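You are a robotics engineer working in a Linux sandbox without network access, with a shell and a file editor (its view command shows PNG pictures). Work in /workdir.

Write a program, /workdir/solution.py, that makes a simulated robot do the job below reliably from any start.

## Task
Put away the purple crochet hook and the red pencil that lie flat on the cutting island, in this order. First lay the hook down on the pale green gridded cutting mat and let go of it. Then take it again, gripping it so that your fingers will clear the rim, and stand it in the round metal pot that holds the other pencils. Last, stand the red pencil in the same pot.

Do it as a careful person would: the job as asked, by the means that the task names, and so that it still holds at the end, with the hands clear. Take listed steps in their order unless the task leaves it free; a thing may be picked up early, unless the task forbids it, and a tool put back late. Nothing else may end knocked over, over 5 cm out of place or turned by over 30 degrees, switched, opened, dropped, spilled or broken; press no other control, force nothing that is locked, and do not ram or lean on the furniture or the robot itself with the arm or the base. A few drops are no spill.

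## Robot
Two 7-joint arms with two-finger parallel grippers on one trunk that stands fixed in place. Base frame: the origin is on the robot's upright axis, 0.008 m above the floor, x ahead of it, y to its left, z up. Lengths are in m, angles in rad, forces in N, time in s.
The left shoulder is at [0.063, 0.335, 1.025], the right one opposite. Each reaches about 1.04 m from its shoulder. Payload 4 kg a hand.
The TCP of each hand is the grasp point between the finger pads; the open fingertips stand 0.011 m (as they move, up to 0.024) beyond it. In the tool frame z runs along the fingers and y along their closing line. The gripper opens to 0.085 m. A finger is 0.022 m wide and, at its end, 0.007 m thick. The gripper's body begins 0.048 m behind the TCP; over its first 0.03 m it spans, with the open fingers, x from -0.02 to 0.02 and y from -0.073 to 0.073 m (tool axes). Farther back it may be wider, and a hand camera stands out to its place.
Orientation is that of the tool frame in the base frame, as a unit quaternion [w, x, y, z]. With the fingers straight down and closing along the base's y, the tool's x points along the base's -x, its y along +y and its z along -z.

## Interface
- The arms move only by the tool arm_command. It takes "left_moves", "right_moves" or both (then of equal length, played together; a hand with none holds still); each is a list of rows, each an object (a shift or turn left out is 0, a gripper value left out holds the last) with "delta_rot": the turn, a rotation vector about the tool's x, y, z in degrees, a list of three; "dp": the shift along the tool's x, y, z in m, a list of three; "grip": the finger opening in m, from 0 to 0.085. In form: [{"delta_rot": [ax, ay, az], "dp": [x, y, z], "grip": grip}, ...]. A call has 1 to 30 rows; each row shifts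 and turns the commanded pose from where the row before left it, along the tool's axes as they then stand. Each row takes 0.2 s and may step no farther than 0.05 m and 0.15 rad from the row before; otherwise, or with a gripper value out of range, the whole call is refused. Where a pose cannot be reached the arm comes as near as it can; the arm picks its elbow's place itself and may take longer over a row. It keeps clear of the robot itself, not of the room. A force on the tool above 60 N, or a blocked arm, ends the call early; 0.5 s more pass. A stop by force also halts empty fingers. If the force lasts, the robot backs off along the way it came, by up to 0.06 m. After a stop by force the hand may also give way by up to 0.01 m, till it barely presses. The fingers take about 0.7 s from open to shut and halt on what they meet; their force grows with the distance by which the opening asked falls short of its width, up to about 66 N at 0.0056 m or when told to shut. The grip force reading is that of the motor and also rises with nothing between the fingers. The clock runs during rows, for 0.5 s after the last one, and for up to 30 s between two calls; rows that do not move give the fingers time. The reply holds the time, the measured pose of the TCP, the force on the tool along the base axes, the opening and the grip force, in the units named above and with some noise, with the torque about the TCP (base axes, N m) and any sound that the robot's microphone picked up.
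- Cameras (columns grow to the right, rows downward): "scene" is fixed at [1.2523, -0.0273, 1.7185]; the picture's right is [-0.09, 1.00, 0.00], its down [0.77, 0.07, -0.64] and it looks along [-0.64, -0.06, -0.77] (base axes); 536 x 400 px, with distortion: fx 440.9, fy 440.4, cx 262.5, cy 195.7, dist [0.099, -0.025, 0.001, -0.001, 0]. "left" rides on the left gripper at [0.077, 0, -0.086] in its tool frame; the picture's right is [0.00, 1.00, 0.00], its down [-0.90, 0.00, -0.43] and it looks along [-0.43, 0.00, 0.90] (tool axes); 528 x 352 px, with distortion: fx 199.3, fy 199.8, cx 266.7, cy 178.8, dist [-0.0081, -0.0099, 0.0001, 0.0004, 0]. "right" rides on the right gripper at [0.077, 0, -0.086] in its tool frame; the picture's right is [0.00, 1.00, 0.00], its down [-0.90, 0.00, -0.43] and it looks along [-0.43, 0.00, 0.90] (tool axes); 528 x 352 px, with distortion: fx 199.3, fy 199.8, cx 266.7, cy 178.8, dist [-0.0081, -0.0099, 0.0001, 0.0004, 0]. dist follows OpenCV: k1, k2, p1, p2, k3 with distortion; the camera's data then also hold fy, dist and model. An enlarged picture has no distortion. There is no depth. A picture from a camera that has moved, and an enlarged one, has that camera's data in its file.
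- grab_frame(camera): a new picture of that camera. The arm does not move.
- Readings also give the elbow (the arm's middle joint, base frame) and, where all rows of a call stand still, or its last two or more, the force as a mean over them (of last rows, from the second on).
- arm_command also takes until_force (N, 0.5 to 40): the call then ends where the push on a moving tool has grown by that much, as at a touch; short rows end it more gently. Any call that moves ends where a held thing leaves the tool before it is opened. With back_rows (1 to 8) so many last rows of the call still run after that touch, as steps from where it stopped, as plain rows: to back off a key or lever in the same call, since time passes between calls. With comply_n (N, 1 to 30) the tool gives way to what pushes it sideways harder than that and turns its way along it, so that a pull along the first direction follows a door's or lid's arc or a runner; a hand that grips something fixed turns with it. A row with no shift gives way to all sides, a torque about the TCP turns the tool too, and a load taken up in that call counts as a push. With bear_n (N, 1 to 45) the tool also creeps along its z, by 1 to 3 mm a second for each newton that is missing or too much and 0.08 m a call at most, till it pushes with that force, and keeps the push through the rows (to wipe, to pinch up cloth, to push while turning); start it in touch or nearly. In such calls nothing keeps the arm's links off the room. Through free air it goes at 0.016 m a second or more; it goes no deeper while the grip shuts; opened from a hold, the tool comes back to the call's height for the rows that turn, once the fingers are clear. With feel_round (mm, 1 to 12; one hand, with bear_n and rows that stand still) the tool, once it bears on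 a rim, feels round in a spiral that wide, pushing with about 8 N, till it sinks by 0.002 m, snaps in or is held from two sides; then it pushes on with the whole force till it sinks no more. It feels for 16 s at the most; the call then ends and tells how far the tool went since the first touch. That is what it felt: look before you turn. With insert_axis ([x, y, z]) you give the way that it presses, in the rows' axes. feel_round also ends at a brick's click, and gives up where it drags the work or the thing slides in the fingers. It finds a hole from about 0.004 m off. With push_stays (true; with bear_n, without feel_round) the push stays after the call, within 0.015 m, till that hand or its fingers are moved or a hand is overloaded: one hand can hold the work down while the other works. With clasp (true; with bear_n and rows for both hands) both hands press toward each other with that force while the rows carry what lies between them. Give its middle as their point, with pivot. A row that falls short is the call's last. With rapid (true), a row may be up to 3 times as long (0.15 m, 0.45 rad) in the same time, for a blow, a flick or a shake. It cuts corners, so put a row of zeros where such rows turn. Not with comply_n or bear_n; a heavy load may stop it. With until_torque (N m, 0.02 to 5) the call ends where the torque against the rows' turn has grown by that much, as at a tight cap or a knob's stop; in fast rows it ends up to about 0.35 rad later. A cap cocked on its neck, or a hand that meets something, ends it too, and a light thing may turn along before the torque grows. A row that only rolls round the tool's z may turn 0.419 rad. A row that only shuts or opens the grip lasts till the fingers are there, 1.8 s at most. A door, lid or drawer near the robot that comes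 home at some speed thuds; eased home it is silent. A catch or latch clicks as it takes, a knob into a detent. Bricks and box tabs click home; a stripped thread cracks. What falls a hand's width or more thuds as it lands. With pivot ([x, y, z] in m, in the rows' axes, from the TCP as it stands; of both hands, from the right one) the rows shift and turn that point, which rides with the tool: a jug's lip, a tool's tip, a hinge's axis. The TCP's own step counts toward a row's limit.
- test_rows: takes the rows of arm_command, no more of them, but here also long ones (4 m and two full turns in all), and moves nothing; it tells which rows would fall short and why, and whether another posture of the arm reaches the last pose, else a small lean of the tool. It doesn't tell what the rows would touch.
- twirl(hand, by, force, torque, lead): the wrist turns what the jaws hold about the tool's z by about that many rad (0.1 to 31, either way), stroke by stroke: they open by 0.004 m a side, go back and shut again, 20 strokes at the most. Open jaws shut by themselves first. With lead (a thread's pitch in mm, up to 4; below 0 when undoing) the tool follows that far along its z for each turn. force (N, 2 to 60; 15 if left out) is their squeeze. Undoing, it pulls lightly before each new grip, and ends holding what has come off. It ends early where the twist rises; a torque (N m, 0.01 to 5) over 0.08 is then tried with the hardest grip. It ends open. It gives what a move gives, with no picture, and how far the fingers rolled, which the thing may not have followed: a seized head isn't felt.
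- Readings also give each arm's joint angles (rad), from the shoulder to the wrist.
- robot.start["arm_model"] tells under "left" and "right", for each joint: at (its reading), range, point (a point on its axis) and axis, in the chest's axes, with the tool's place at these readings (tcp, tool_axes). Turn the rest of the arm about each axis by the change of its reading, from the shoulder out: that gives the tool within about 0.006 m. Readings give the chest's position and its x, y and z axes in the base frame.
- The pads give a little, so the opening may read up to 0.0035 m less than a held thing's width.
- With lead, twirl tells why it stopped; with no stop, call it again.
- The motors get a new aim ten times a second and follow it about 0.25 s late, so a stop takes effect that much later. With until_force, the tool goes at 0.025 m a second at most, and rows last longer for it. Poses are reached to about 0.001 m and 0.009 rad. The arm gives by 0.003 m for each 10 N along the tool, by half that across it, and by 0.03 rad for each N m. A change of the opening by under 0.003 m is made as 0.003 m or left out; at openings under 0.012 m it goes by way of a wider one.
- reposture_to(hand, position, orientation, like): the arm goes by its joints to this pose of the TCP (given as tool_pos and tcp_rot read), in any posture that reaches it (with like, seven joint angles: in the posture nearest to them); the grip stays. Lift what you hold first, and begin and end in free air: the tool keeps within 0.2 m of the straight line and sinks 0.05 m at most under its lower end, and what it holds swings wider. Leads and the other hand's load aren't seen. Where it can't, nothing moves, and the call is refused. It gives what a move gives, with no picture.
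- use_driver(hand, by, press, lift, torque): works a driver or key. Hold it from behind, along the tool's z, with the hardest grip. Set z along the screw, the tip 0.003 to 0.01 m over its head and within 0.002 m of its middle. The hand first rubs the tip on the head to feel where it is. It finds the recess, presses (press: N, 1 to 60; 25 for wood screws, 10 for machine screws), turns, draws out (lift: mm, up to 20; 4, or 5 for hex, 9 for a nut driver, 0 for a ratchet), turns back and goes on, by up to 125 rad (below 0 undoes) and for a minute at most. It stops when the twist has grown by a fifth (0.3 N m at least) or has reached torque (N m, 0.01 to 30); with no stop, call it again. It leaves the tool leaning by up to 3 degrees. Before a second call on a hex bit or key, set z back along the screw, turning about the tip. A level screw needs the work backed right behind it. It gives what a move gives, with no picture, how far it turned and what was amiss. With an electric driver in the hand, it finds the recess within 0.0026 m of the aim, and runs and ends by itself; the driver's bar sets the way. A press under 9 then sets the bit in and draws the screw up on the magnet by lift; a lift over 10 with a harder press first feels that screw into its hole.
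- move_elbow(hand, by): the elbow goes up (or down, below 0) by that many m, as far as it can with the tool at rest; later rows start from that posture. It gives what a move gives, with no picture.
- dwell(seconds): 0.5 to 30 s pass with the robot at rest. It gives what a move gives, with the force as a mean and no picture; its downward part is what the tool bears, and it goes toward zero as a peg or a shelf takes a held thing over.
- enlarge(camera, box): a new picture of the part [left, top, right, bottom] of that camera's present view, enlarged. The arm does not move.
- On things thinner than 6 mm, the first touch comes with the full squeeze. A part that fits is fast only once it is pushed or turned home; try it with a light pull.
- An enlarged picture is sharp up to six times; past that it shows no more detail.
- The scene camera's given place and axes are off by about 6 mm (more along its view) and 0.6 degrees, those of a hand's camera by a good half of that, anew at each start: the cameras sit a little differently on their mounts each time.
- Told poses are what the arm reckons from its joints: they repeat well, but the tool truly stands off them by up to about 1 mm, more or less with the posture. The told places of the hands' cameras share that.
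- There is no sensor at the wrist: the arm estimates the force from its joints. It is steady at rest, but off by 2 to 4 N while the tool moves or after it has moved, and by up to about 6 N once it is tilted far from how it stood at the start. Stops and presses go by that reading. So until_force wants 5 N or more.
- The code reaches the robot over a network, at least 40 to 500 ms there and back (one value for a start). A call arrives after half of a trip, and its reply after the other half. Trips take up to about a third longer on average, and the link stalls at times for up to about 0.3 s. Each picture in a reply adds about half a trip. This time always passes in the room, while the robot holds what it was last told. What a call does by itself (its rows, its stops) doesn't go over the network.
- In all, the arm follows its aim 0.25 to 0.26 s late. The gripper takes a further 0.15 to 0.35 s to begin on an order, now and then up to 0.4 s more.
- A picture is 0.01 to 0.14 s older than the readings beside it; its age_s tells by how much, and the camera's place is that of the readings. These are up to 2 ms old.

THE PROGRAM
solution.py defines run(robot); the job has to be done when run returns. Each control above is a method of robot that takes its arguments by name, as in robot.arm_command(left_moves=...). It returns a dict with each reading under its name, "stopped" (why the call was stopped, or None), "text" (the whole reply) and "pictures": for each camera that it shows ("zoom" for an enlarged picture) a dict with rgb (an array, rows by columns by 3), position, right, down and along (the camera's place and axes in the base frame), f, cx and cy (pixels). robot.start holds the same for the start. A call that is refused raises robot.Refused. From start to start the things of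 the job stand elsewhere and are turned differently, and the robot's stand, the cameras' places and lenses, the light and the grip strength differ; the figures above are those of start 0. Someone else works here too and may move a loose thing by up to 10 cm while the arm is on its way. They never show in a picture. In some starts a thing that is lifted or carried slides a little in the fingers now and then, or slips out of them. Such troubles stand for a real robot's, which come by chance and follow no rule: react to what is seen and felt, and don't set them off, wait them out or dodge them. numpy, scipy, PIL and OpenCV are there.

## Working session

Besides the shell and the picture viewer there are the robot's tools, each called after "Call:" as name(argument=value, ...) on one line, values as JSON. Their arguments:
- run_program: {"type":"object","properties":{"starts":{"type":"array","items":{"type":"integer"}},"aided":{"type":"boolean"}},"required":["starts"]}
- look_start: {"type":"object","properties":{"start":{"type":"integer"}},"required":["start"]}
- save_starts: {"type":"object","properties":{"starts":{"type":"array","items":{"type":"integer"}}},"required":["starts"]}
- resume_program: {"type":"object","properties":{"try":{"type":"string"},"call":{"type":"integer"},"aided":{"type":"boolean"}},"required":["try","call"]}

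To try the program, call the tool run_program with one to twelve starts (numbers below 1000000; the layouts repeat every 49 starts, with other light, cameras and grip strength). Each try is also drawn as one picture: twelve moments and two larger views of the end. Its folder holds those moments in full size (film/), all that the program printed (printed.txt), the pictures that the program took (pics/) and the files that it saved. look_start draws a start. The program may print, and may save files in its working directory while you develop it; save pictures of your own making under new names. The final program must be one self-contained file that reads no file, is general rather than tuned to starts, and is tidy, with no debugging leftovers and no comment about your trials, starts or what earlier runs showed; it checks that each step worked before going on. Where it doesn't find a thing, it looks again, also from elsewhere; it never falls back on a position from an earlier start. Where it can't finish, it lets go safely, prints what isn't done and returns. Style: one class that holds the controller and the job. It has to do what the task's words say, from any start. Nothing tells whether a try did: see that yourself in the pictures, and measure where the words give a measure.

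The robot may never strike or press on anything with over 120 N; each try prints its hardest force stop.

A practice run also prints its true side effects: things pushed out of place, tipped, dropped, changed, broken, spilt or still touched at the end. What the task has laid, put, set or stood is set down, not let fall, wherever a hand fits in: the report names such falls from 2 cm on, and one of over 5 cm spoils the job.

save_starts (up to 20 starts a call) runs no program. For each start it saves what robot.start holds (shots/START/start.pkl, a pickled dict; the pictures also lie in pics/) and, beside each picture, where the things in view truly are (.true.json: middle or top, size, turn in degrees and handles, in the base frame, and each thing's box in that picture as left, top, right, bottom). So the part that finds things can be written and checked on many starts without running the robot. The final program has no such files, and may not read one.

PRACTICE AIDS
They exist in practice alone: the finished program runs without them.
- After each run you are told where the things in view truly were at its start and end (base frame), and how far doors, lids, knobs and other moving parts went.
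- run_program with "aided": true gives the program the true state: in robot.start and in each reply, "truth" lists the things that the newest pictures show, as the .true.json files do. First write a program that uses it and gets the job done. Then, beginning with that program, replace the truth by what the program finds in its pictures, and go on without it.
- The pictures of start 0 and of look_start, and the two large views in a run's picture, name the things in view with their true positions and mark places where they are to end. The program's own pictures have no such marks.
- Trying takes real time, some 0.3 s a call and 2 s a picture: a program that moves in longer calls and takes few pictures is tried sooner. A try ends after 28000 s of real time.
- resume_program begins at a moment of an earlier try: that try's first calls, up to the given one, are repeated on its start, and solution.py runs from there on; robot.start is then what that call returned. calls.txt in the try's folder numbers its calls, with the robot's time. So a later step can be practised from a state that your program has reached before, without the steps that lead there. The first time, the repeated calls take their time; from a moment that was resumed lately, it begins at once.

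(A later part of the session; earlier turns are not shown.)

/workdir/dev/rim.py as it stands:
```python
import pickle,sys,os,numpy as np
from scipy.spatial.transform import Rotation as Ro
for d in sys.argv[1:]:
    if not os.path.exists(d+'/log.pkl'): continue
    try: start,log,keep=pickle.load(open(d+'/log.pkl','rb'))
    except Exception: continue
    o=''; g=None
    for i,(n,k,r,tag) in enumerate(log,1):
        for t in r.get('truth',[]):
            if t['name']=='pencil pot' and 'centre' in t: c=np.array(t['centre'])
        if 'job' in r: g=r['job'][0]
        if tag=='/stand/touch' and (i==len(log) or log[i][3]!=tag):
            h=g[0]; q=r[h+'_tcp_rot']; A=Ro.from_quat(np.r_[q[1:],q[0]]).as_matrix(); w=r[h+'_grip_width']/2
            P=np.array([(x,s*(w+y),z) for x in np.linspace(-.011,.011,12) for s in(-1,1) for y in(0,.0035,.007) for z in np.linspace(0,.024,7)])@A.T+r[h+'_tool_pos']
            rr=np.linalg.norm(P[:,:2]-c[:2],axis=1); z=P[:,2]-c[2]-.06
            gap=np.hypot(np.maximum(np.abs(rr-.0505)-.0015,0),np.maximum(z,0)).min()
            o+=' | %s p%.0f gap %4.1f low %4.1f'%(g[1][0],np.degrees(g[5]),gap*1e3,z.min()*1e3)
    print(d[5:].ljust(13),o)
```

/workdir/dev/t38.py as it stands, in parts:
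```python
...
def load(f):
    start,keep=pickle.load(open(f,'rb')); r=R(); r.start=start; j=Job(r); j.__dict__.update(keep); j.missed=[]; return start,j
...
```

Call:
run_program(starts=[217,152,149,63,77,158,365,112,125,122,225,54], aided=true)

```text
start 217: the program ran to its end; ended at 324 s after 150 calls; force stops 0; side effects: none; picture: runs/056_start217/film.png
truly, at the start (base frame, m): crochet hook middle [0.646, -0.008, 0.937], turned -143.0 degrees; cutting mat top [0.879, 0.084, 0.934], turned -85.0 degrees; pencil middle [0.513, -0.078, 0.936], turned -83.0 degrees; pencil middle [0.441, -0.063, 1.022], turned -85.0 degrees; pencil middle [0.463, -0.06, 1.018], turned -85.0 degrees; pencil middle [0.409, -0.022, 1.019], turned -85.0 degrees; pencil middle [0.485, -0.015, 1.023], turned -85.0 degrees; pencil middle [0.463, 0.009, 1.027], turned -84.0 degrees; pencil pot middle [0.448, -0.027, 0.992], turned -85.0 degrees; pencil middle [0.427, 0.004, 1.016], turned -85.0 degrees; pin box middle [0.583, -0.175, 0.944], turned -85.0 degrees; thread catcher middle [0.34, -0.159, 0.803], turned -85.0 degrees; pattern portfolio middle [0.504, 0.29, 0.976], turned -82.0 degrees; pattern portfolio middle [0.505, 0.282, 0.968], turned -70.0 degrees; pattern portfolio middle [0.502, 0.283, 0.957], turned -81.0 degrees; pattern portfolio middle [0.508, 0.273, 0.938], turned -78.0 degrees
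truly, at the end (base frame, m): crochet hook middle [0.44, -0.031, 0.999], turned -24.0 degrees; cutting mat top [0.879, 0.084, 0.934], turned -85.0 degrees; pencil pot top [0.448, -0.027, 0.936], turned -85.0 degrees; pencil middle [0.48, -0.038, 1.015], turned -149.0 degrees; pattern portfolio middle [0.504, 0.29, 0.976], turned -82.0 degrees; pattern portfolio middle [0.505, 0.282, 0.968], turned -70.0 degrees; pattern portfolio middle [0.502, 0.283, 0.957], turned -81.0 degrees; pattern portfolio middle [0.513, 0.289, 0.947], turned -70.0 degrees; pattern portfolio middle [0.508, 0.273, 0.938], turned -78.0 degrees; pencil middle [0.441, -0.063, 1.022], turned -85.0 degrees
truly, parts that move: near island drawer slides from 0 (shut) to 312 (open) mm: 0 at the start, 0 to 0 on the way, 0 at the end

start 152: the program ran to its end; ended at 293 s after 152 calls; force stops 0; side effects: none; picture: runs/056_start152/film.png
truly, at the start (base frame, m): crochet hook middle [0.607, 0.002, 0.944], turned 70.0 degrees; cutting mat top [0.906, 0.0, 0.941], turned -95.0 degrees; pencil middle [0.516, -0.092, 0.942], turned -93.0 degrees; pencil middle [0.448, -0.065, 1.029], turned -95.0 degrees; pencil middle [0.47, -0.066, 1.025], turned -96.0 degrees; pencil middle [0.424, -0.018, 1.026], turned -95.0 degrees; pencil middle [0.5, -0.025, 1.03], turned -95.0 degrees; pencil pot middle [0.461, -0.03, 0.999], turned -95.0 degrees; pencil middle [0.447, 0.004, 1.022], turned -95.0 degrees; pencil middle [0.483, 0.002, 1.034], turned -95.0 degrees; pin box middle [0.566, -0.201, 0.951], turned -95.0 degrees; thread catcher middle [0.331, -0.141, 0.81], turned -95.0 degrees; pattern portfolio middle [0.575, 0.271, 0.983], turned -93.0 degrees; pattern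 portfolio middle [0.574, 0.262, 0.975], turned -81.0 degrees; pattern portfolio middle [0.572, 0.264, 0.964], turned -91.0 degrees; pattern portfolio middle [0.576, 0.253, 0.945], turned -88.0 degrees
truly, at the end (base frame, m): crochet hook middle [0.484, -0.048, 1.014], turned 45.0 degrees; cutting mat top [0.906, 0.0, 0.941], turned -95.0 degrees; pencil pot top [0.461, -0.03, 0.943], turned -95.0 degrees; pencil middle [0.431, -0.037, 1.02], turned 83.0 degrees; pattern portfolio middle [0.575, 0.271, 0.983], turned -93.0 degrees; pattern portfolio middle [0.574, 0.262, 0.975], turned -81.0 degrees; pattern portfolio middle [0.572, 0.264, 0.964], turned -91.0 degrees; pattern portfolio middle [0.583, 0.268, 0.954], turned -80.0 degrees; pattern portfolio middle [0.576, 0.253, 0.945], turned -88.0 degrees; pencil middle [0.448, -0.065, 1.029], turned -96.0 degrees
truly, parts that move: near island drawer slides from 0 (shut) to 312 (open) mm: 0 at the start, 0 to 0 on the way, 0 at the end

start 149: the program ran to its end; ended at 312 s after 151 calls; force stops 0; side effects: none; picture: runs/056_start149/film.png
truly, at the start (base frame, m): crochet hook middle [0.775, -0.017, 0.937], turned 178.0 degrees; cutting mat top [0.774, -0.314, 0.935], turned 176.0 degrees; pencil pot top [0.731, 0.129, 0.936], turned 176.0 degrees; pencil middle [0.671, 0.073, 0.936], turned 178.0 degrees; thread tangle middle [0.548, -0.16, 0.939], turned -121.0 degrees; pin box middle [0.564, 0.019, 0.944], turned 176.0 degrees; marking chalk middle [0.638, -0.248, 0.939], turned -164.0 degrees; thread tangle middle [0.537, -0.42, 0.939], turned -119.0 degrees; thimble middle [0.615, -0.364, 0.946], turned 176.0 degrees; pencil middle [0.695, 0.12, 1.019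], turned 176.0 degrees; pencil middle [0.696, 0.142, 1.022], turned 176.0 degrees; thread catcher middle [0.617, 0.256, 0.803], turned 176.0 degrees; pencil middle [0.737, 0.091, 1.024], turned 176.0 degrees; pencil middle [0.742, 0.167, 1.02], turned 176.0 degrees; pencil pot middle [0.731, 0.129, 0.992], turned 176.0 degrees; pencil middle [0.764, 0.109, 1.027], turned 177.0 degrees
truly, at the end (base frame, m): crochet hook middle [0.714, 0.103, 1.007], turned -30.0 degrees; cutting mat top [0.774, -0.314, 0.935], turned 176.0 degrees; pencil pot top [0.73, 0.13, 0.936], turned 177.0 degrees; pencil middle [0.731, 0.125, 1.001], turned 69.0 degrees; thread tangle middle [0.537, -0.42, 0.939], turned -119.0 degrees; thimble middle [0.615, -0.364, 0.946], turned 176.0 degrees
truly, parts that move: near island drawer slides from 0 (shut) to 312 (open) mm: 0 at the start, 0 to 0 on the way, 0 at the end

start 63: the program ran to its end; ended at 353 s after 153 calls; force stops 0; side effects: none; picture: runs/056_start63/film.png
truly, at the start (base frame, m): crochet hook middle [0.713, 0.079, 0.942], turned -86.0 degrees; cutting mat top [0.779, -0.207, 0.939], turned -176.0 degrees; pencil middle [0.629, 0.164, 0.941], turned -176.0 degrees; thread tangle middle [0.536, -0.083, 0.944], turned -114.0 degrees; pin box middle [0.529, 0.097, 0.949], turned -176.0 degrees; pencil middle [0.669, 0.227, 1.032], turned 9.0 degrees; thread catcher middle [0.551, 0.338, 0.808], turned -176.0 degrees; marking chalk middle [0.637, -0.159, 0.944], turned -156.0 degrees; pencil middle [0.676, 0.191, 1.02], turned 9.0 degrees; pencil middle [0.691, 0.25, 1.028], turned 9.0 degrees; pencil middle [0.704, 0.175, 1.024], turned 9.0 degrees; thread tangle middle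 [0.558, -0.342, 0.944], turned -112.0 degrees; thimble middle [0.629, -0.277, 0.95], turned -176.0 degrees; pencil pot middle [0.706, 0.214, 0.997], turned 9.0 degrees; pencil middle [0.739, 0.231, 1.023], turned 8.0 degrees; pencil middle [0.743, 0.21, 1.027], turned 9.0 degrees
truly, at the end (base frame, m): crochet hook middle [0.727, 0.19, 1.012], turned -135.0 degrees; cutting mat top [0.779, -0.207, 0.939], turned -176.0 degrees; pencil pot top [0.706, 0.214, 0.941], turned 9.0 degrees; pencil middle [0.722, 0.243, 1.02], turned 9.0 degrees; thread tangle middle [0.558, -0.342, 0.944], turned -112.0 degrees; thread catcher middle [0.551, 0.338, 0.808], turned -176.0 degrees
truly, parts that move: near island drawer slides from 0 (shut) to 312 (open) mm: 0 at the start, 0 to 0 on the way, 0 at the end

start 77: the program ran to its end; ended at 356 s after 152 calls; force stops 0; side effects: none; picture: runs/056_start77/film.png
truly, at the start (base frame, m): crochet hook middle [0.699, -0.003, 0.937], turned 126.0 degrees; cutting mat top [0.797, -0.225, 0.934], turned -177.0 degrees; pencil middle [0.648, 0.146, 0.936], turned -175.0 degrees; pin box middle [0.548, 0.08, 0.944], turned -177.0 degrees; thread tangle middle [0.554, -0.1, 0.939], turned -114.0 degrees; pencil middle [0.667, 0.196, 1.018], turned -177.0 degrees; pencil middle [0.664, 0.217, 1.022], turned -177.0 degrees; thread catcher middle [0.572, 0.322, 0.803], turned -177.0 degrees; pencil middle [0.712, 0.172, 1.023], turned -177.0 degrees; marking chalk middle [0.655, -0.176, 0.939], turned -157.0 degrees; pencil middle [0.707, 0.248, 1.019], turned -177.0 degrees; pencil pot middle [0.701, 0.21, 0.992], turned -177.0 degrees; thread tangle middle [0.575, -0.359, 0.939],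 turned -112.0 degrees; pencil middle [0.736, 0.193, 1.027], turned -176.0 degrees; thimble middle [0.646, -0.295, 0.945], turned -177.0 degrees; pencil middle [0.733, 0.229, 1.015], turned -177.0 degrees
truly, at the end (base frame, m): crochet hook middle [0.683, 0.184, 1.007], turned -35.0 degrees; cutting mat top [0.797, -0.225, 0.934], turned -177.0 degrees; pencil pot top [0.701, 0.21, 0.936], turned -177.0 degrees; pencil middle [0.683, 0.24, 1.015], turned 46.0 degrees; thread tangle middle [0.575, -0.359, 0.939], turned -112.0 degrees
truly, parts that move: near island drawer slides from 0 (shut) to 312 (open) mm: 0 at the start, 0 to 0 on the way, 0 at the end

start 158: the program ran to its end; ended at 312 s after 170 calls; force stops 0; side effects: none; picture: runs/056_start158/film.png
truly, at the start (base frame, m): crochet hook middle [0.72, -0.149, 0.932], turned 4.0 degrees; cutting mat top [0.927, 0.029, 0.929], turned -88.0 degrees; pencil middle [0.544, -0.12, 0.93], turned -92.0 degrees; pencil middle [0.47, -0.027, 1.01], turned -93.0 degrees; pencil middle [0.507, -0.028, 1.022], turned -93.0 degrees; pencil middle [0.449, -0.051, 1.014], turned -93.0 degrees; pencil middle [0.525, -0.055, 1.018], turned -93.0 degrees; pencil pot middle [0.486, -0.061, 0.986], turned -93.0 degrees; pencil middle [0.475, -0.096, 1.016], turned -93.0 degrees; pencil middle [0.496, -0.097, 1.013], turned -94.0 degrees; pattern portfolio middle [0.587, 0.236, 0.962], turned -78.0 degrees; pattern portfolio middle [0.587, 0.245, 0.97], turned -90.0 degrees; pattern portfolio middle [0.584, 0.237, 0.951], turned -89.0 degrees; pattern portfolio middle [0.589, 0.227, 0.932], turned -86.0 degrees; pattern portfolio middle [0.596, 0.242, 0.941], turned -78.0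 degrees; thread catcher middle [0.361, -0.177, 0.797], turned -93.0 degrees
truly, at the end (base frame, m): crochet hook middle [0.458, -0.077, 1.002], turned -50.0 degrees; cutting mat top [0.927, 0.029, 0.929], turned -88.0 degrees; pencil pot top [0.486, -0.061, 0.93], turned -93.0 degrees; pencil middle [0.514, -0.078, 1.009], turned -159.0 degrees; pattern portfolio middle [0.587, 0.245, 0.97], turned -90.0 degrees; pencil middle [0.474, -0.097, 1.016], turned -93.0 degrees; pattern portfolio middle [0.587, 0.236, 0.962], turned -78.0 degrees; pattern portfolio middle [0.584, 0.237, 0.951], turned -89.0 degrees; pencil middle [0.496, -0.097, 1.013], turned -94.0 degrees; thread catcher middle [0.361, -0.177, 0.797], turned -93.0 degrees
truly, parts that move: near island drawer slides from 0 (shut) to 312 (open) mm: 0 at the start, 0 to 0 on the way, 0 at the end

start 365: the program ran to its end; ended at 394 s after 212 calls; force stops 0; side effects: none; picture: runs/056_start365/film.png
truly, at the start (base frame, m): crochet hook middle [0.865, -0.082, 0.93], turned -116.0 degrees; cutting mat top [0.896, 0.218, 0.927], turned 132.0 degrees; pencil middle [0.787, -0.216, 0.928], turned -47.0 degrees; pattern portfolio middle [0.562, 0.074, 0.968], turned -46.0 degrees; pattern portfolio middle [0.567, 0.067, 0.96], turned -34.0 degrees; pattern portfolio middle [0.565, 0.066, 0.949], turned -44.0 degrees; pattern portfolio middle [0.57, 0.078, 0.939], turned -33.0 degrees; pattern portfolio middle [0.575, 0.062, 0.93], turned -41.0 degrees; pencil middle [0.669, -0.202, 1.008], turned -48.0 degrees; pencil middle [0.671, -0.234, 1.012], turned -48.0 degrees; pencil middle [0.696, -0.177, 1.02], turned -48.0 degrees; thimble middle [0.747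, 0.292, 0.938], turned 132.0 degrees; pencil middle [0.728, -0.183, 1.016], turned -48.0 degrees; pencil pot middle [0.705, -0.215, 0.984], turned -48.0 degrees; pencil middle [0.721, -0.248, 1.015], turned -48.0 degrees; pencil middle [0.737, -0.233, 1.011], turned -49.0 degrees
truly, at the end (base frame, m): crochet hook middle [0.692, -0.248, 1.001], turned -18.0 degrees; cutting mat top [0.896, 0.218, 0.927], turned 132.0 degrees; pencil pot top [0.704, -0.217, 0.928], turned -48.0 degrees; pencil middle [0.722, -0.238, 1.008], turned 96.0 degrees
truly, parts that move: near island drawer slides from 0 (shut) to 312 (open) mm: 0 at the start, 0 to 0 on the way, 0 at the end

start 112: the program ran to its end; ended at 314 s after 160 calls; force stops 0; side effects: none; picture: runs/056_start112/film.png
truly, at the start (base frame, m): crochet hook middle [0.713, 0.079, 0.942], turned -86.0 degrees; cutting mat top [0.779, -0.208, 0.939], turned -176.0 degrees; pencil middle [0.629, 0.163, 0.941], turned -176.0 degrees; pin box middle [0.529, 0.096, 0.949], turned -176.0 degrees; pencil middle [0.669, 0.226, 1.032], turned 9.0 degrees; thread tangle middle [0.536, -0.084, 0.944], turned -114.0 degrees; thread catcher middle [0.551, 0.338, 0.808], turned -176.0 degrees; pencil middle [0.676, 0.191, 1.02], turned 9.0 degrees; pencil middle [0.692, 0.25, 1.028], turned 9.0 degrees; pencil middle [0.704, 0.175, 1.024], turned 9.0 degrees; pencil pot middle [0.706, 0.213, 0.997], turned 9.0 degrees; pencil middle [0.739, 0.23, 1.023], turned 8.0 degrees; pencil middle [0.743, 0.209, 1.027], turned 9.0 degrees; marking chalk middle [0.637, -0.159, 0.944], turned -156.0 degrees; thread tangle middle [0.558, -0.343, 0.944], turned -112.0 degrees; thimble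 middle [0.629, -0.278, 0.95], turned -176.0 degrees
truly, at the end (base frame, m): crochet hook middle [0.728, 0.192, 1.012], turned -134.0 degrees; cutting mat top [0.779, -0.208, 0.939], turned -176.0 degrees; pencil pot top [0.706, 0.213, 0.941], turned 9.0 degrees; pencil middle [0.726, 0.241, 1.019], turned 19.0 degrees; thread tangle middle [0.558, -0.343, 0.944], turned -112.0 degrees; thread catcher middle [0.551, 0.338, 0.808], turned -176.0 degrees
truly, parts that move: near island drawer slides from 0 (shut) to 312 (open) mm: 0 at the start, 0 to 0 on the way, 0 at the end

start 125: the program ran to its end; ended at 389 s after 231 calls; force stops 0; side effects: none; picture: runs/056_start125/film.png
truly, at the start (base frame, m): crochet hook middle [0.542, -0.029, 0.93], turned 84.0 degrees; cutting mat top [0.866, 0.154, 0.927], turned -86.0 degrees; pencil middle [0.495, 0.003, 0.928], turned -85.0 degrees; pencil middle [0.424, 0.018, 1.014], turned -86.0 degrees; pencil middle [0.446, 0.021, 1.011], turned -87.0 degrees; pencil middle [0.469, 0.066, 1.016], turned -86.0 degrees; pencil middle [0.393, 0.061, 1.012], turned -86.0 degrees; pin box middle [0.562, -0.097, 0.937], turned 94.0 degrees; pencil pot middle [0.432, 0.055, 0.984], turned -86.0 degrees; pencil middle [0.448, 0.09, 1.02], turned -86.0 degrees; pencil middle [0.412, 0.086, 1.008], turned -86.0 degrees; thread catcher middle [0.32, -0.075, 0.795], turned -86.0 degrees; pattern portfolio middle [0.497, 0.37, 0.968], turned -84.0 degrees; pattern portfolio middle [0.497, 0.361, 0.96], turned -72.0 degrees; thread tangle middle [0.742, -0.09, 0.932], turned -24.0 degrees; pattern portfolio middle [0.495, 0.362, 0.949], turned -82.0 degrees
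truly, at the end (base frame, m): crochet hook middle [0.408, 0.034, 1.0], turned -39.0 degrees; cutting mat top [0.866, 0.154, 0.927], turned -86.0 degrees; pencil pot top [0.432, 0.054, 0.928], turned -86.0 degrees; pencil middle [0.465, 0.047, 1.007], turned -150.0 degrees; pattern portfolio middle [0.497, 0.37, 0.968], turned -84.0 degrees; pattern portfolio middle [0.497, 0.361, 0.96], turned -72.0 degrees; pattern portfolio middle [0.495, 0.362, 0.949], turned -82.0 degrees; pattern portfolio middle [0.506, 0.369, 0.939], turned -71.0 degrees; pattern portfolio middle [0.5, 0.352, 0.93], turned -79.0 degrees; pencil middle [0.448, 0.09, 1.02], turned -86.0 degrees; pencil middle [0.412, 0.086, 1.008], turned -86.0 degrees; pencil middle [0.393, 0.061, 1.012], turned -86.0 degrees
truly, parts that move: near island drawer slides from 0 (shut) to 312 (open) mm: 0 at the start, 0 to 0 on the way, 0 at the end

start 122: the program ran to its end; ended at 335 s after 153 calls; force stops 0; side effects: none; picture: runs/056_start122/film.png
truly, at the start (base frame, m): crochet hook middle [0.701, -0.095, 0.932], turned 79.0 degrees; cutting mat top [0.768, -0.285, 0.93], turned 178.0 degrees; pencil pot top [0.713, 0.158, 0.931], turned 178.0 degrees; pencil middle [0.655, 0.099, 0.931], turned 179.0 degrees; pin box middle [0.549, 0.043, 0.939], turned 178.0 degrees; pencil middle [0.678, 0.169, 1.017], turned 178.0 degrees; pencil middle [0.678, 0.147, 1.014], turned 177.0 degrees; thread tangle middle [0.538, -0.137, 0.934], turned -120.0 degrees; thread catcher middle [0.596, 0.281, 0.798], turned 178.0 degrees; pencil middle [0.72, 0.119, 1.019], turned 178.0 degrees; pencil middle [0.723, 0.195, 1.015], turned 178.0 degrees; pencil pot middle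 [0.713, 0.158, 0.987], turned 178.0 degrees; thread tangle middle [0.534, -0.397, 0.934], turned -118.0 degrees; marking chalk middle [0.631, -0.222, 0.934], turned -162.0 degrees; thimble middle [0.611, -0.339, 0.941], turned 178.0 degrees; pencil middle [0.747, 0.138, 1.022], turned 178.0 degrees
truly, at the end (base frame, m): crochet hook middle [0.695, 0.133, 1.003], turned -38.0 degrees; cutting mat top [0.768, -0.285, 0.93], turned 178.0 degrees; pencil pot top [0.713, 0.158, 0.931], turned 178.0 degrees; pencil middle [0.704, 0.19, 1.009], turned 49.0 degrees; thread tangle middle [0.534, -0.397, 0.934], turned -118.0 degrees; thimble middle [0.611, -0.339, 0.941], turned 178.0 degrees
truly, parts that move: near island drawer slides from 0 (shut) to 312 (open) mm: 0 at the start, 0 to 0 on the way, 0 at the end

start 225: the program ran to its end; ended at 490 s after 236 calls; force stops 0; side effects: none; picture: runs/056_start225/film.png
truly, at the start (base frame, m): crochet hook middle [0.661, 0.018, 0.93], turned 84.0 degrees; cutting mat top [0.76, -0.201, 0.927], turned -179.0 degrees; pencil pot top [0.681, 0.238, 0.928], turned -179.0 degrees; pencil middle [0.626, 0.176, 0.928], turned -177.0 degrees; pin box middle [0.523, 0.114, 0.937], turned 1.0 degrees; pencil middle [0.646, 0.225, 1.011], turned -180.0 degrees; pencil middle [0.645, 0.247, 1.014], turned -179.0 degrees; pencil middle [0.69, 0.2, 1.016], turned -179.0 degrees; thread catcher middle [0.557, 0.355, 0.795], turned -179.0 degrees; pencil pot middle [0.681, 0.238, 0.984], turned -179.0 degrees; pencil middle [0.688, 0.276, 1.012], turned -179.0 degrees; pencil middle [0.716, 0.22, 1.02], turned -179.0 degrees; pencil middle [0.713, 0.256, 1.008], turned -179.0 degrees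; thread tangle middle [0.522, -0.066, 0.932], turned -116.0 degrees; marking chalk middle [0.62, -0.146, 0.931], turned -159.0 degrees; thread tangle middle [0.533, -0.326, 0.932], turned -114.0 degrees
truly, at the end (base frame, m): crochet hook middle [0.68, 0.235, 0.99], turned -35.0 degrees; cutting mat top [0.761, -0.201, 0.927], turned -179.0 degrees; pencil middle [0.668, 0.267, 1.006], turned -150.0 degrees; thread tangle middle [0.533, -0.326, 0.932], turned -114.0 degrees; pencil middle [0.646, 0.247, 1.015], turned -179.0 degrees
truly, parts that move: near island drawer slides from 0 (shut) to 312 (open) mm: 0 at the start, 0 to 0 on the way, 0 at the end

start 54: the program ran to its end; ended at 299 s after 157 calls; force stops 0; side effects: none; picture: runs/056_start54/film.png
truly, at the start (base frame, m): crochet hook middle [0.607, 0.002, 0.944], turned 70.0 degrees; cutting mat top [0.906, 0.0, 0.941], turned -95.0 degrees; pencil middle [0.516, -0.092, 0.942], turned -94.0 degrees; pencil middle [0.483, 0.002, 1.034], turned -95.0 degrees; pencil middle [0.447, 0.004, 1.022], turned -95.0 degrees; pencil middle [0.424, -0.018, 1.026], turned -95.0 degrees; pencil middle [0.5, -0.025, 1.03], turned -95.0 degrees; pencil pot middle [0.461, -0.03, 0.999], turned -95.0 degrees; pencil middle [0.448, -0.065, 1.029], turned -95.0 degrees; pencil middle [0.47, -0.066, 1.025], turned -96.0 degrees; pattern portfolio middle [0.574, 0.262, 0.975], turned -81.0 degrees; pattern portfolio middle [0.575, 0.271, 0.983], turned -93.0 degrees; pattern portfolio middle [0.572, 0.264, 0.964], turned -91.0 degrees; pattern portfolio middle [0.576, 0.253, 0.945], turned -88.0 degrees; pattern portfolio middle [0.583, 0.268, 0.954], turned -80.0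 degrees; thread catcher middle [0.331, -0.141, 0.81], turned -95.0 degrees
truly, at the end (base frame, m): crochet hook middle [0.432, -0.045, 1.015], turned -50.0 degrees; cutting mat top [0.906, 0.0, 0.941], turned -95.0 degrees; pencil pot top [0.461, -0.03, 0.943], turned -95.0 degrees; pencil middle [0.489, -0.047, 1.021], turned -149.0 degrees; pattern portfolio middle [0.575, 0.271, 0.983], turned -93.0 degrees; pattern portfolio middle [0.574, 0.262, 0.975], turned -81.0 degrees; pattern portfolio middle [0.572, 0.264, 0.964], turned -91.0 degrees; pattern portfolio middle [0.583, 0.268, 0.954], turned -80.0 degrees; pattern portfolio middle [0.576, 0.253, 0.945], turned -88.0 degrees; pencil middle [0.448, -0.065, 1.029], turned -95.0 degrees
truly, parts that move: near island drawer slides from 0 (shut) to 312 (open) mm: 0 at the start, 0 to 0 on the way, 0 at the end
```

```bash
cd /workdir; ALL=1 python3 dev/rel.py runs/056* | head -24; python3 dev/trace.py hook 056_start217 056_start225; python3 dev/trace.py pencil 056_start149; python3 dev/rim.py runs/056*; python3 dev/potmove.py runs/056* | cut -c1-200;  grep -h -A1 "measure_hold" runs/056_start{217,225,149}/dbg.txt
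```

```text
056_start112  hook   fall  10 side  -0 drop -0 rel  178 stop 0 n3 F 2.4 op  8| open  -1  -2 | out   0   0 | span 97
056_start112  pencil fall   5 side   5 drop  4 rel  -66 stop 0 n1 F 1.5 op  9| open   0   1 | out   1   1 | span 99
056_start122  hook   fall   7 side  -4 drop  2 rel   32 stop 0 n1 F 1.0 op 16| open  -1  -3 | out   0   0 | span 98
056_start122  pencil fall   7 side   3 drop  0 rel  -24 stop 0 n1 F 3.3 op 16| open  -0  -3 | out   0   0 | span 98
056_start125  hook   fall   6 side   4 drop  0 rel  -30 stop 0 n1 F-0.1 op 16| open  -0   7 | out   0   0 | span 99
056_start125  pencil fall   6 side  -4 drop  1 rel   32 stop 0 n1 F 1.6 op 16| open   0   2 | out  -0   1 | span 99
056_start149  hook   fall   9 side  -5 drop  1 rel   28 stop 0 n1 F 0.9 op 16| open  -0  -1 | out   0   0 | span 98
056_start149  pencil fall  19 side  -7 drop  0 rel  160 stop 0 n1 F 4.8 op 11| open -26  -9 | out   0   0 | span 83
056_start152  hook   fall   7 side  -3 drop -0 rel   26 stop 0 n1 F 1.6 op 16| open  -2  -5 | out   0   0 | span 97
056_start152  pencil fall   4 side   2 drop -1 rel  -29 stop 0 n1 F 2.3 op 16| open   0  -4 | out  -4  -1 | span 97
056_start158  hook   fall   6 side   3 drop  2 rel  -27 stop 0 n1 F 1.1 op 16| open  -2   5 | out  -0  -1 | span 99
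056_start158  pencil fall   4 side  -2 drop  0 rel   30 stop 0 n1 F 4.3 op 16| open  -1  -1 | out   0   0 | span 98
056_start217  hook   fall   6 side   4 drop  1 rel  -36 stop 0 n1 F-1.4 op 16| open  -1   6 | out -23  -5 | span 86
056_start217  pencil fall   6 side  -4 drop  0 rel   34 stop 0 n1 F 1.1 op 16| open  -1   0 | out   0   0 | span 99
056_start225  hook   fall   8 side  -4 drop  0 rel   26 stop 0 n1 F 2.2 op 16| open -14  -0 | out -15   4 | span 84
056_start225  pencil fall   4 side   3 drop  0 rel  -38 stop 0 n1 F 5.0 op 16| open  -2   1 | out   0   0 | span 98
056_start365  hook   fall  10 side  -6 drop  0 rel   31 stop 0 n1 F 0.3 op 16| open  -2  -4 | out   0   0 | span 99
056_start365  pencil fall  17 side  -3 drop  0 rel  170 stop 0 n1 F 0.9 op 12| open  -6   4 | out   0   0 | span 99
056_start54   hook   fall   5 side   1 drop  4 rel  -13 stop 0 n1 F-0.1 op 16| open  -1   4 | out   0   0 | span 99
056_start54   pencil fall   6 side  -3 drop -1 rel   24 stop 0 n1 F 3.2 op 16| open   0   0 | out   0   0 | span 99
056_start63   hook   fall  18 side   4 drop -0 rel -168 stop 0 n3 F-1.7 op 11| open  -2  -8 | out   0   0 | span 98
056_start63   pencil fall   7 side   6 drop  7 rel  -44 stop 0 n1 F-1.0 op  7| open  -0   1 | out   0   0 | span 99
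056_start77   hook   fall   6 side  -2 drop  1 rel   14 stop 0 n1 F 2.2 op 16| open  -1  -1 | out   0   0 | span 98
056_start77   pencil fall   4 side   1 drop  2 rel  -17 stop 0 n1 F 1.8 op 16| open   0   1 | out   0   0 | span 99
056_start217
   76 /stand/touch 164.2 pinch (az -64 r 43 z137) 0.0059 (az -66 r 29 z 78) tilt 101 yaw -21.0
   77 /stand 165.7 pinch (az -64 r 43 z138) 0.022 (az -54 r 32 z 76) tilt 105 yaw -25.0
   78 /stand 172.4 pinch (az -68 r 29 z352) 0.022 (az -68 r  9 z 67) tilt 125 yaw -24.0
   81 /inspect_pot/travel 180.2 pinch (az -57 r104 z276) 0.022 (az -68 r  9 z 67) tilt 125 yaw -24.0
056_start225
   73 /stand/touch 161.2 pinch (az  57 r 42 z139) 0.0059 (az  53 r 27 z 77) tilt 102 yaw -50.0
   74 /stand 162.6 pinch (az  57 r 42 z139) 0.022 (az  46 r 18 z 71) tilt 118 yaw -35.0
   75 /stand 169.1 pinch (az  14 r 72 z343) 0.022 (az  26 r  2 z 66) tilt 127 yaw -35.0
   78 /inspect_pot/travel 176.9 pinch (az  -8 r109 z281) 0.022 (az  26 r  2 z 66) tilt 127 yaw -35.0
056_start149
   134 /stand/touch 284.6 pinch (az 120 r 28 z140) 0.0088 (az 129 r 19 z 84) tilt 9 yaw 30.0
   135 /stand 286.0 pinch (az 120 r 30 z139) 0.02 (az 104 r  5 z 69) tilt 38 yaw 69.0
   136 /stand 292.2 pinch (az  -8 r 44 z349) 0.02 (az 104 r  5 z 69) tilt 38 yaw 69.0
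   139 /inspect_pot/travel 299.3 pinch (az -14 r107 z273) 0.02 (az 104 r  5 z 69) tilt 38 yaw 69.0
056_start112   | h p50 gap 14.3 low  2.9 | p p40 gap  4.9 low  4.0
056_start122   | h p60 gap  6.4 low  5.4 | p p60 gap  5.3 low  3.9
056_start125   | h p60 gap  4.7 low  3.4 | p p50 gap  3.3 low  2.3
056_start149   | h p60 gap  2.4 low  1.9 | p p60 gap 24.2 low 10.5
056_start152   | h p60 gap  4.6 low  3.3 | p p60 gap  4.9 low  3.1
056_start158   | h p60 gap  5.7 low  4.1 | p p60 gap  7.7 low  4.8
056_start217   | h p60 gap  3.7 low  2.4 | p p50 gap  3.3 low  2.4
056_start225   | h p60 gap  5.6 low  4.8 | p p60 gap  7.2 low  5.3
056_start365   | h p60 gap  4.9 low  4.8 | p p60 gap 24.4 low 12.3
056_start54    | h p60 gap  5.1 low  3.7 | p p60 gap  5.3 low  3.7
056_start63    | h p60 gap 19.4 low  7.0 | p p40 gap  4.5 low  4.1
056_start77    | h p60 gap  5.3 low  4.0 | p p50 gap  5.7 low  4.5
runs/056_start112 
runs/056_start122 
runs/056_start125 
runs/056_start149 135 /stand pot [-1.  1.  0.] 1 0 | 135 /stand pen [-5.  0.  0.]
runs/056_start152 
runs/056_start158 
runs/056_start217 78 /stand pen [2. 3. 1.]
runs/056_start225 71 /stand pot [-1. -1.  0.] 0 0
runs/056_start365 90 /stand pot [-1. -2.  0.] 0 0 | 90 /stand pen [-1. -2.  0.] | 90 /stand pen [-1. -2.  0.] | 90 /stand pen [ 0. -3.  0.] | 91 /stand pen [ 1. -2.  0.]
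runs/056_start54 
runs/056_start63 
runs/056_start77 
[72 149] measure_hold hook True [-0.92  0.5 ] true swing 0.8
[72 149] check_hold hook w0.0059 centre err al 0.9 ac -0.9 y 0.2
--
[130 276] measure_hold pencil True [-0.23  0.5 ] true swing -0.4
[130 276] check_hold pencil w0.0088 centre err al 3.7 ac 0.4 y -1.8
--
[70 148] measure_hold hook True [-0.92  0.5 ] true swing 0.6
[70 148] check_hold hook w0.0059 centre err al -1.8 ac -0.7 y 1.7
--
[215 442] measure_hold pencil True [0.23 0.5 ] true swing -0.3
[215 442] check_hold pencil w0.0077 centre err al 2.4 ac 0.3 y -0.1
--
[73 141] measure_hold hook True [-0.92  0.5 ] true swing 0.3
[73 141] check_hold hook w0.0061 centre err al 2.1 ac -0.3 y 0.9
--
[131 272] measure_hold pencil True [-0.46  0.5 ] true swing 0.1
[131 272] check_hold pencil w0.0088 centre err al 3.7 ac -0.1 y 0.4
```

```bash
cd /workdir && python3 dev/rel.py runs/026* runs/029* runs/030* runs/032* runs/033* runs/036* runs/042* runs/043* runs/045* runs/053* runs/055* runs/056* >/dev/null; python3 - <<'EOF'
import pickle,numpy as np,cv2
rows=pickle.load(open('/tmp/rel.pkl','rb'))
im=np.full((900,1200,3),255,np.uint8)
for k,name in enumerate(('hook','pencil')):
    y0=215+k*450
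    for rel in range(-90,271,30): x=int(50+(rel+90)*3); cv2.line(im,(x,y0-200),(x,y0+220),(220,220,220)); cv2.putText(im,str(rel),(x-10,y0+12),0,.4,(0,0,0))
    cv2.line(im,(0,y0),(1200,y0),(0,0,0)); cv2.line(im,(0,y0+120),(1200,y0+120),(0,0,0)); cv2.putText(im,name+' fall (8px/mm) / t1',(5,y0-195),0,.5,(0,0,0))
    for r in rows:
        if r['name']!=name: continue
        x=int(50+((r['rel']+90)%360)*3); bad=r['span']<95
        col=(0,0,255) if bad and r['s1']<-8 else (255,0,255) if bad else (255,150,0) if r['span']>99.6 else (0,150,0)
        cv2.circle(im,(x,int(y0-8*r['fall'])),4 if bad else 3,col,-1); cv2.circle(im,(x,int(y0+120-8*(r['t1']+r['t2']))),3,col,-1)
cv2.imwrite('view/relplot.png',im)
EOF
```

```text
(no output)
```

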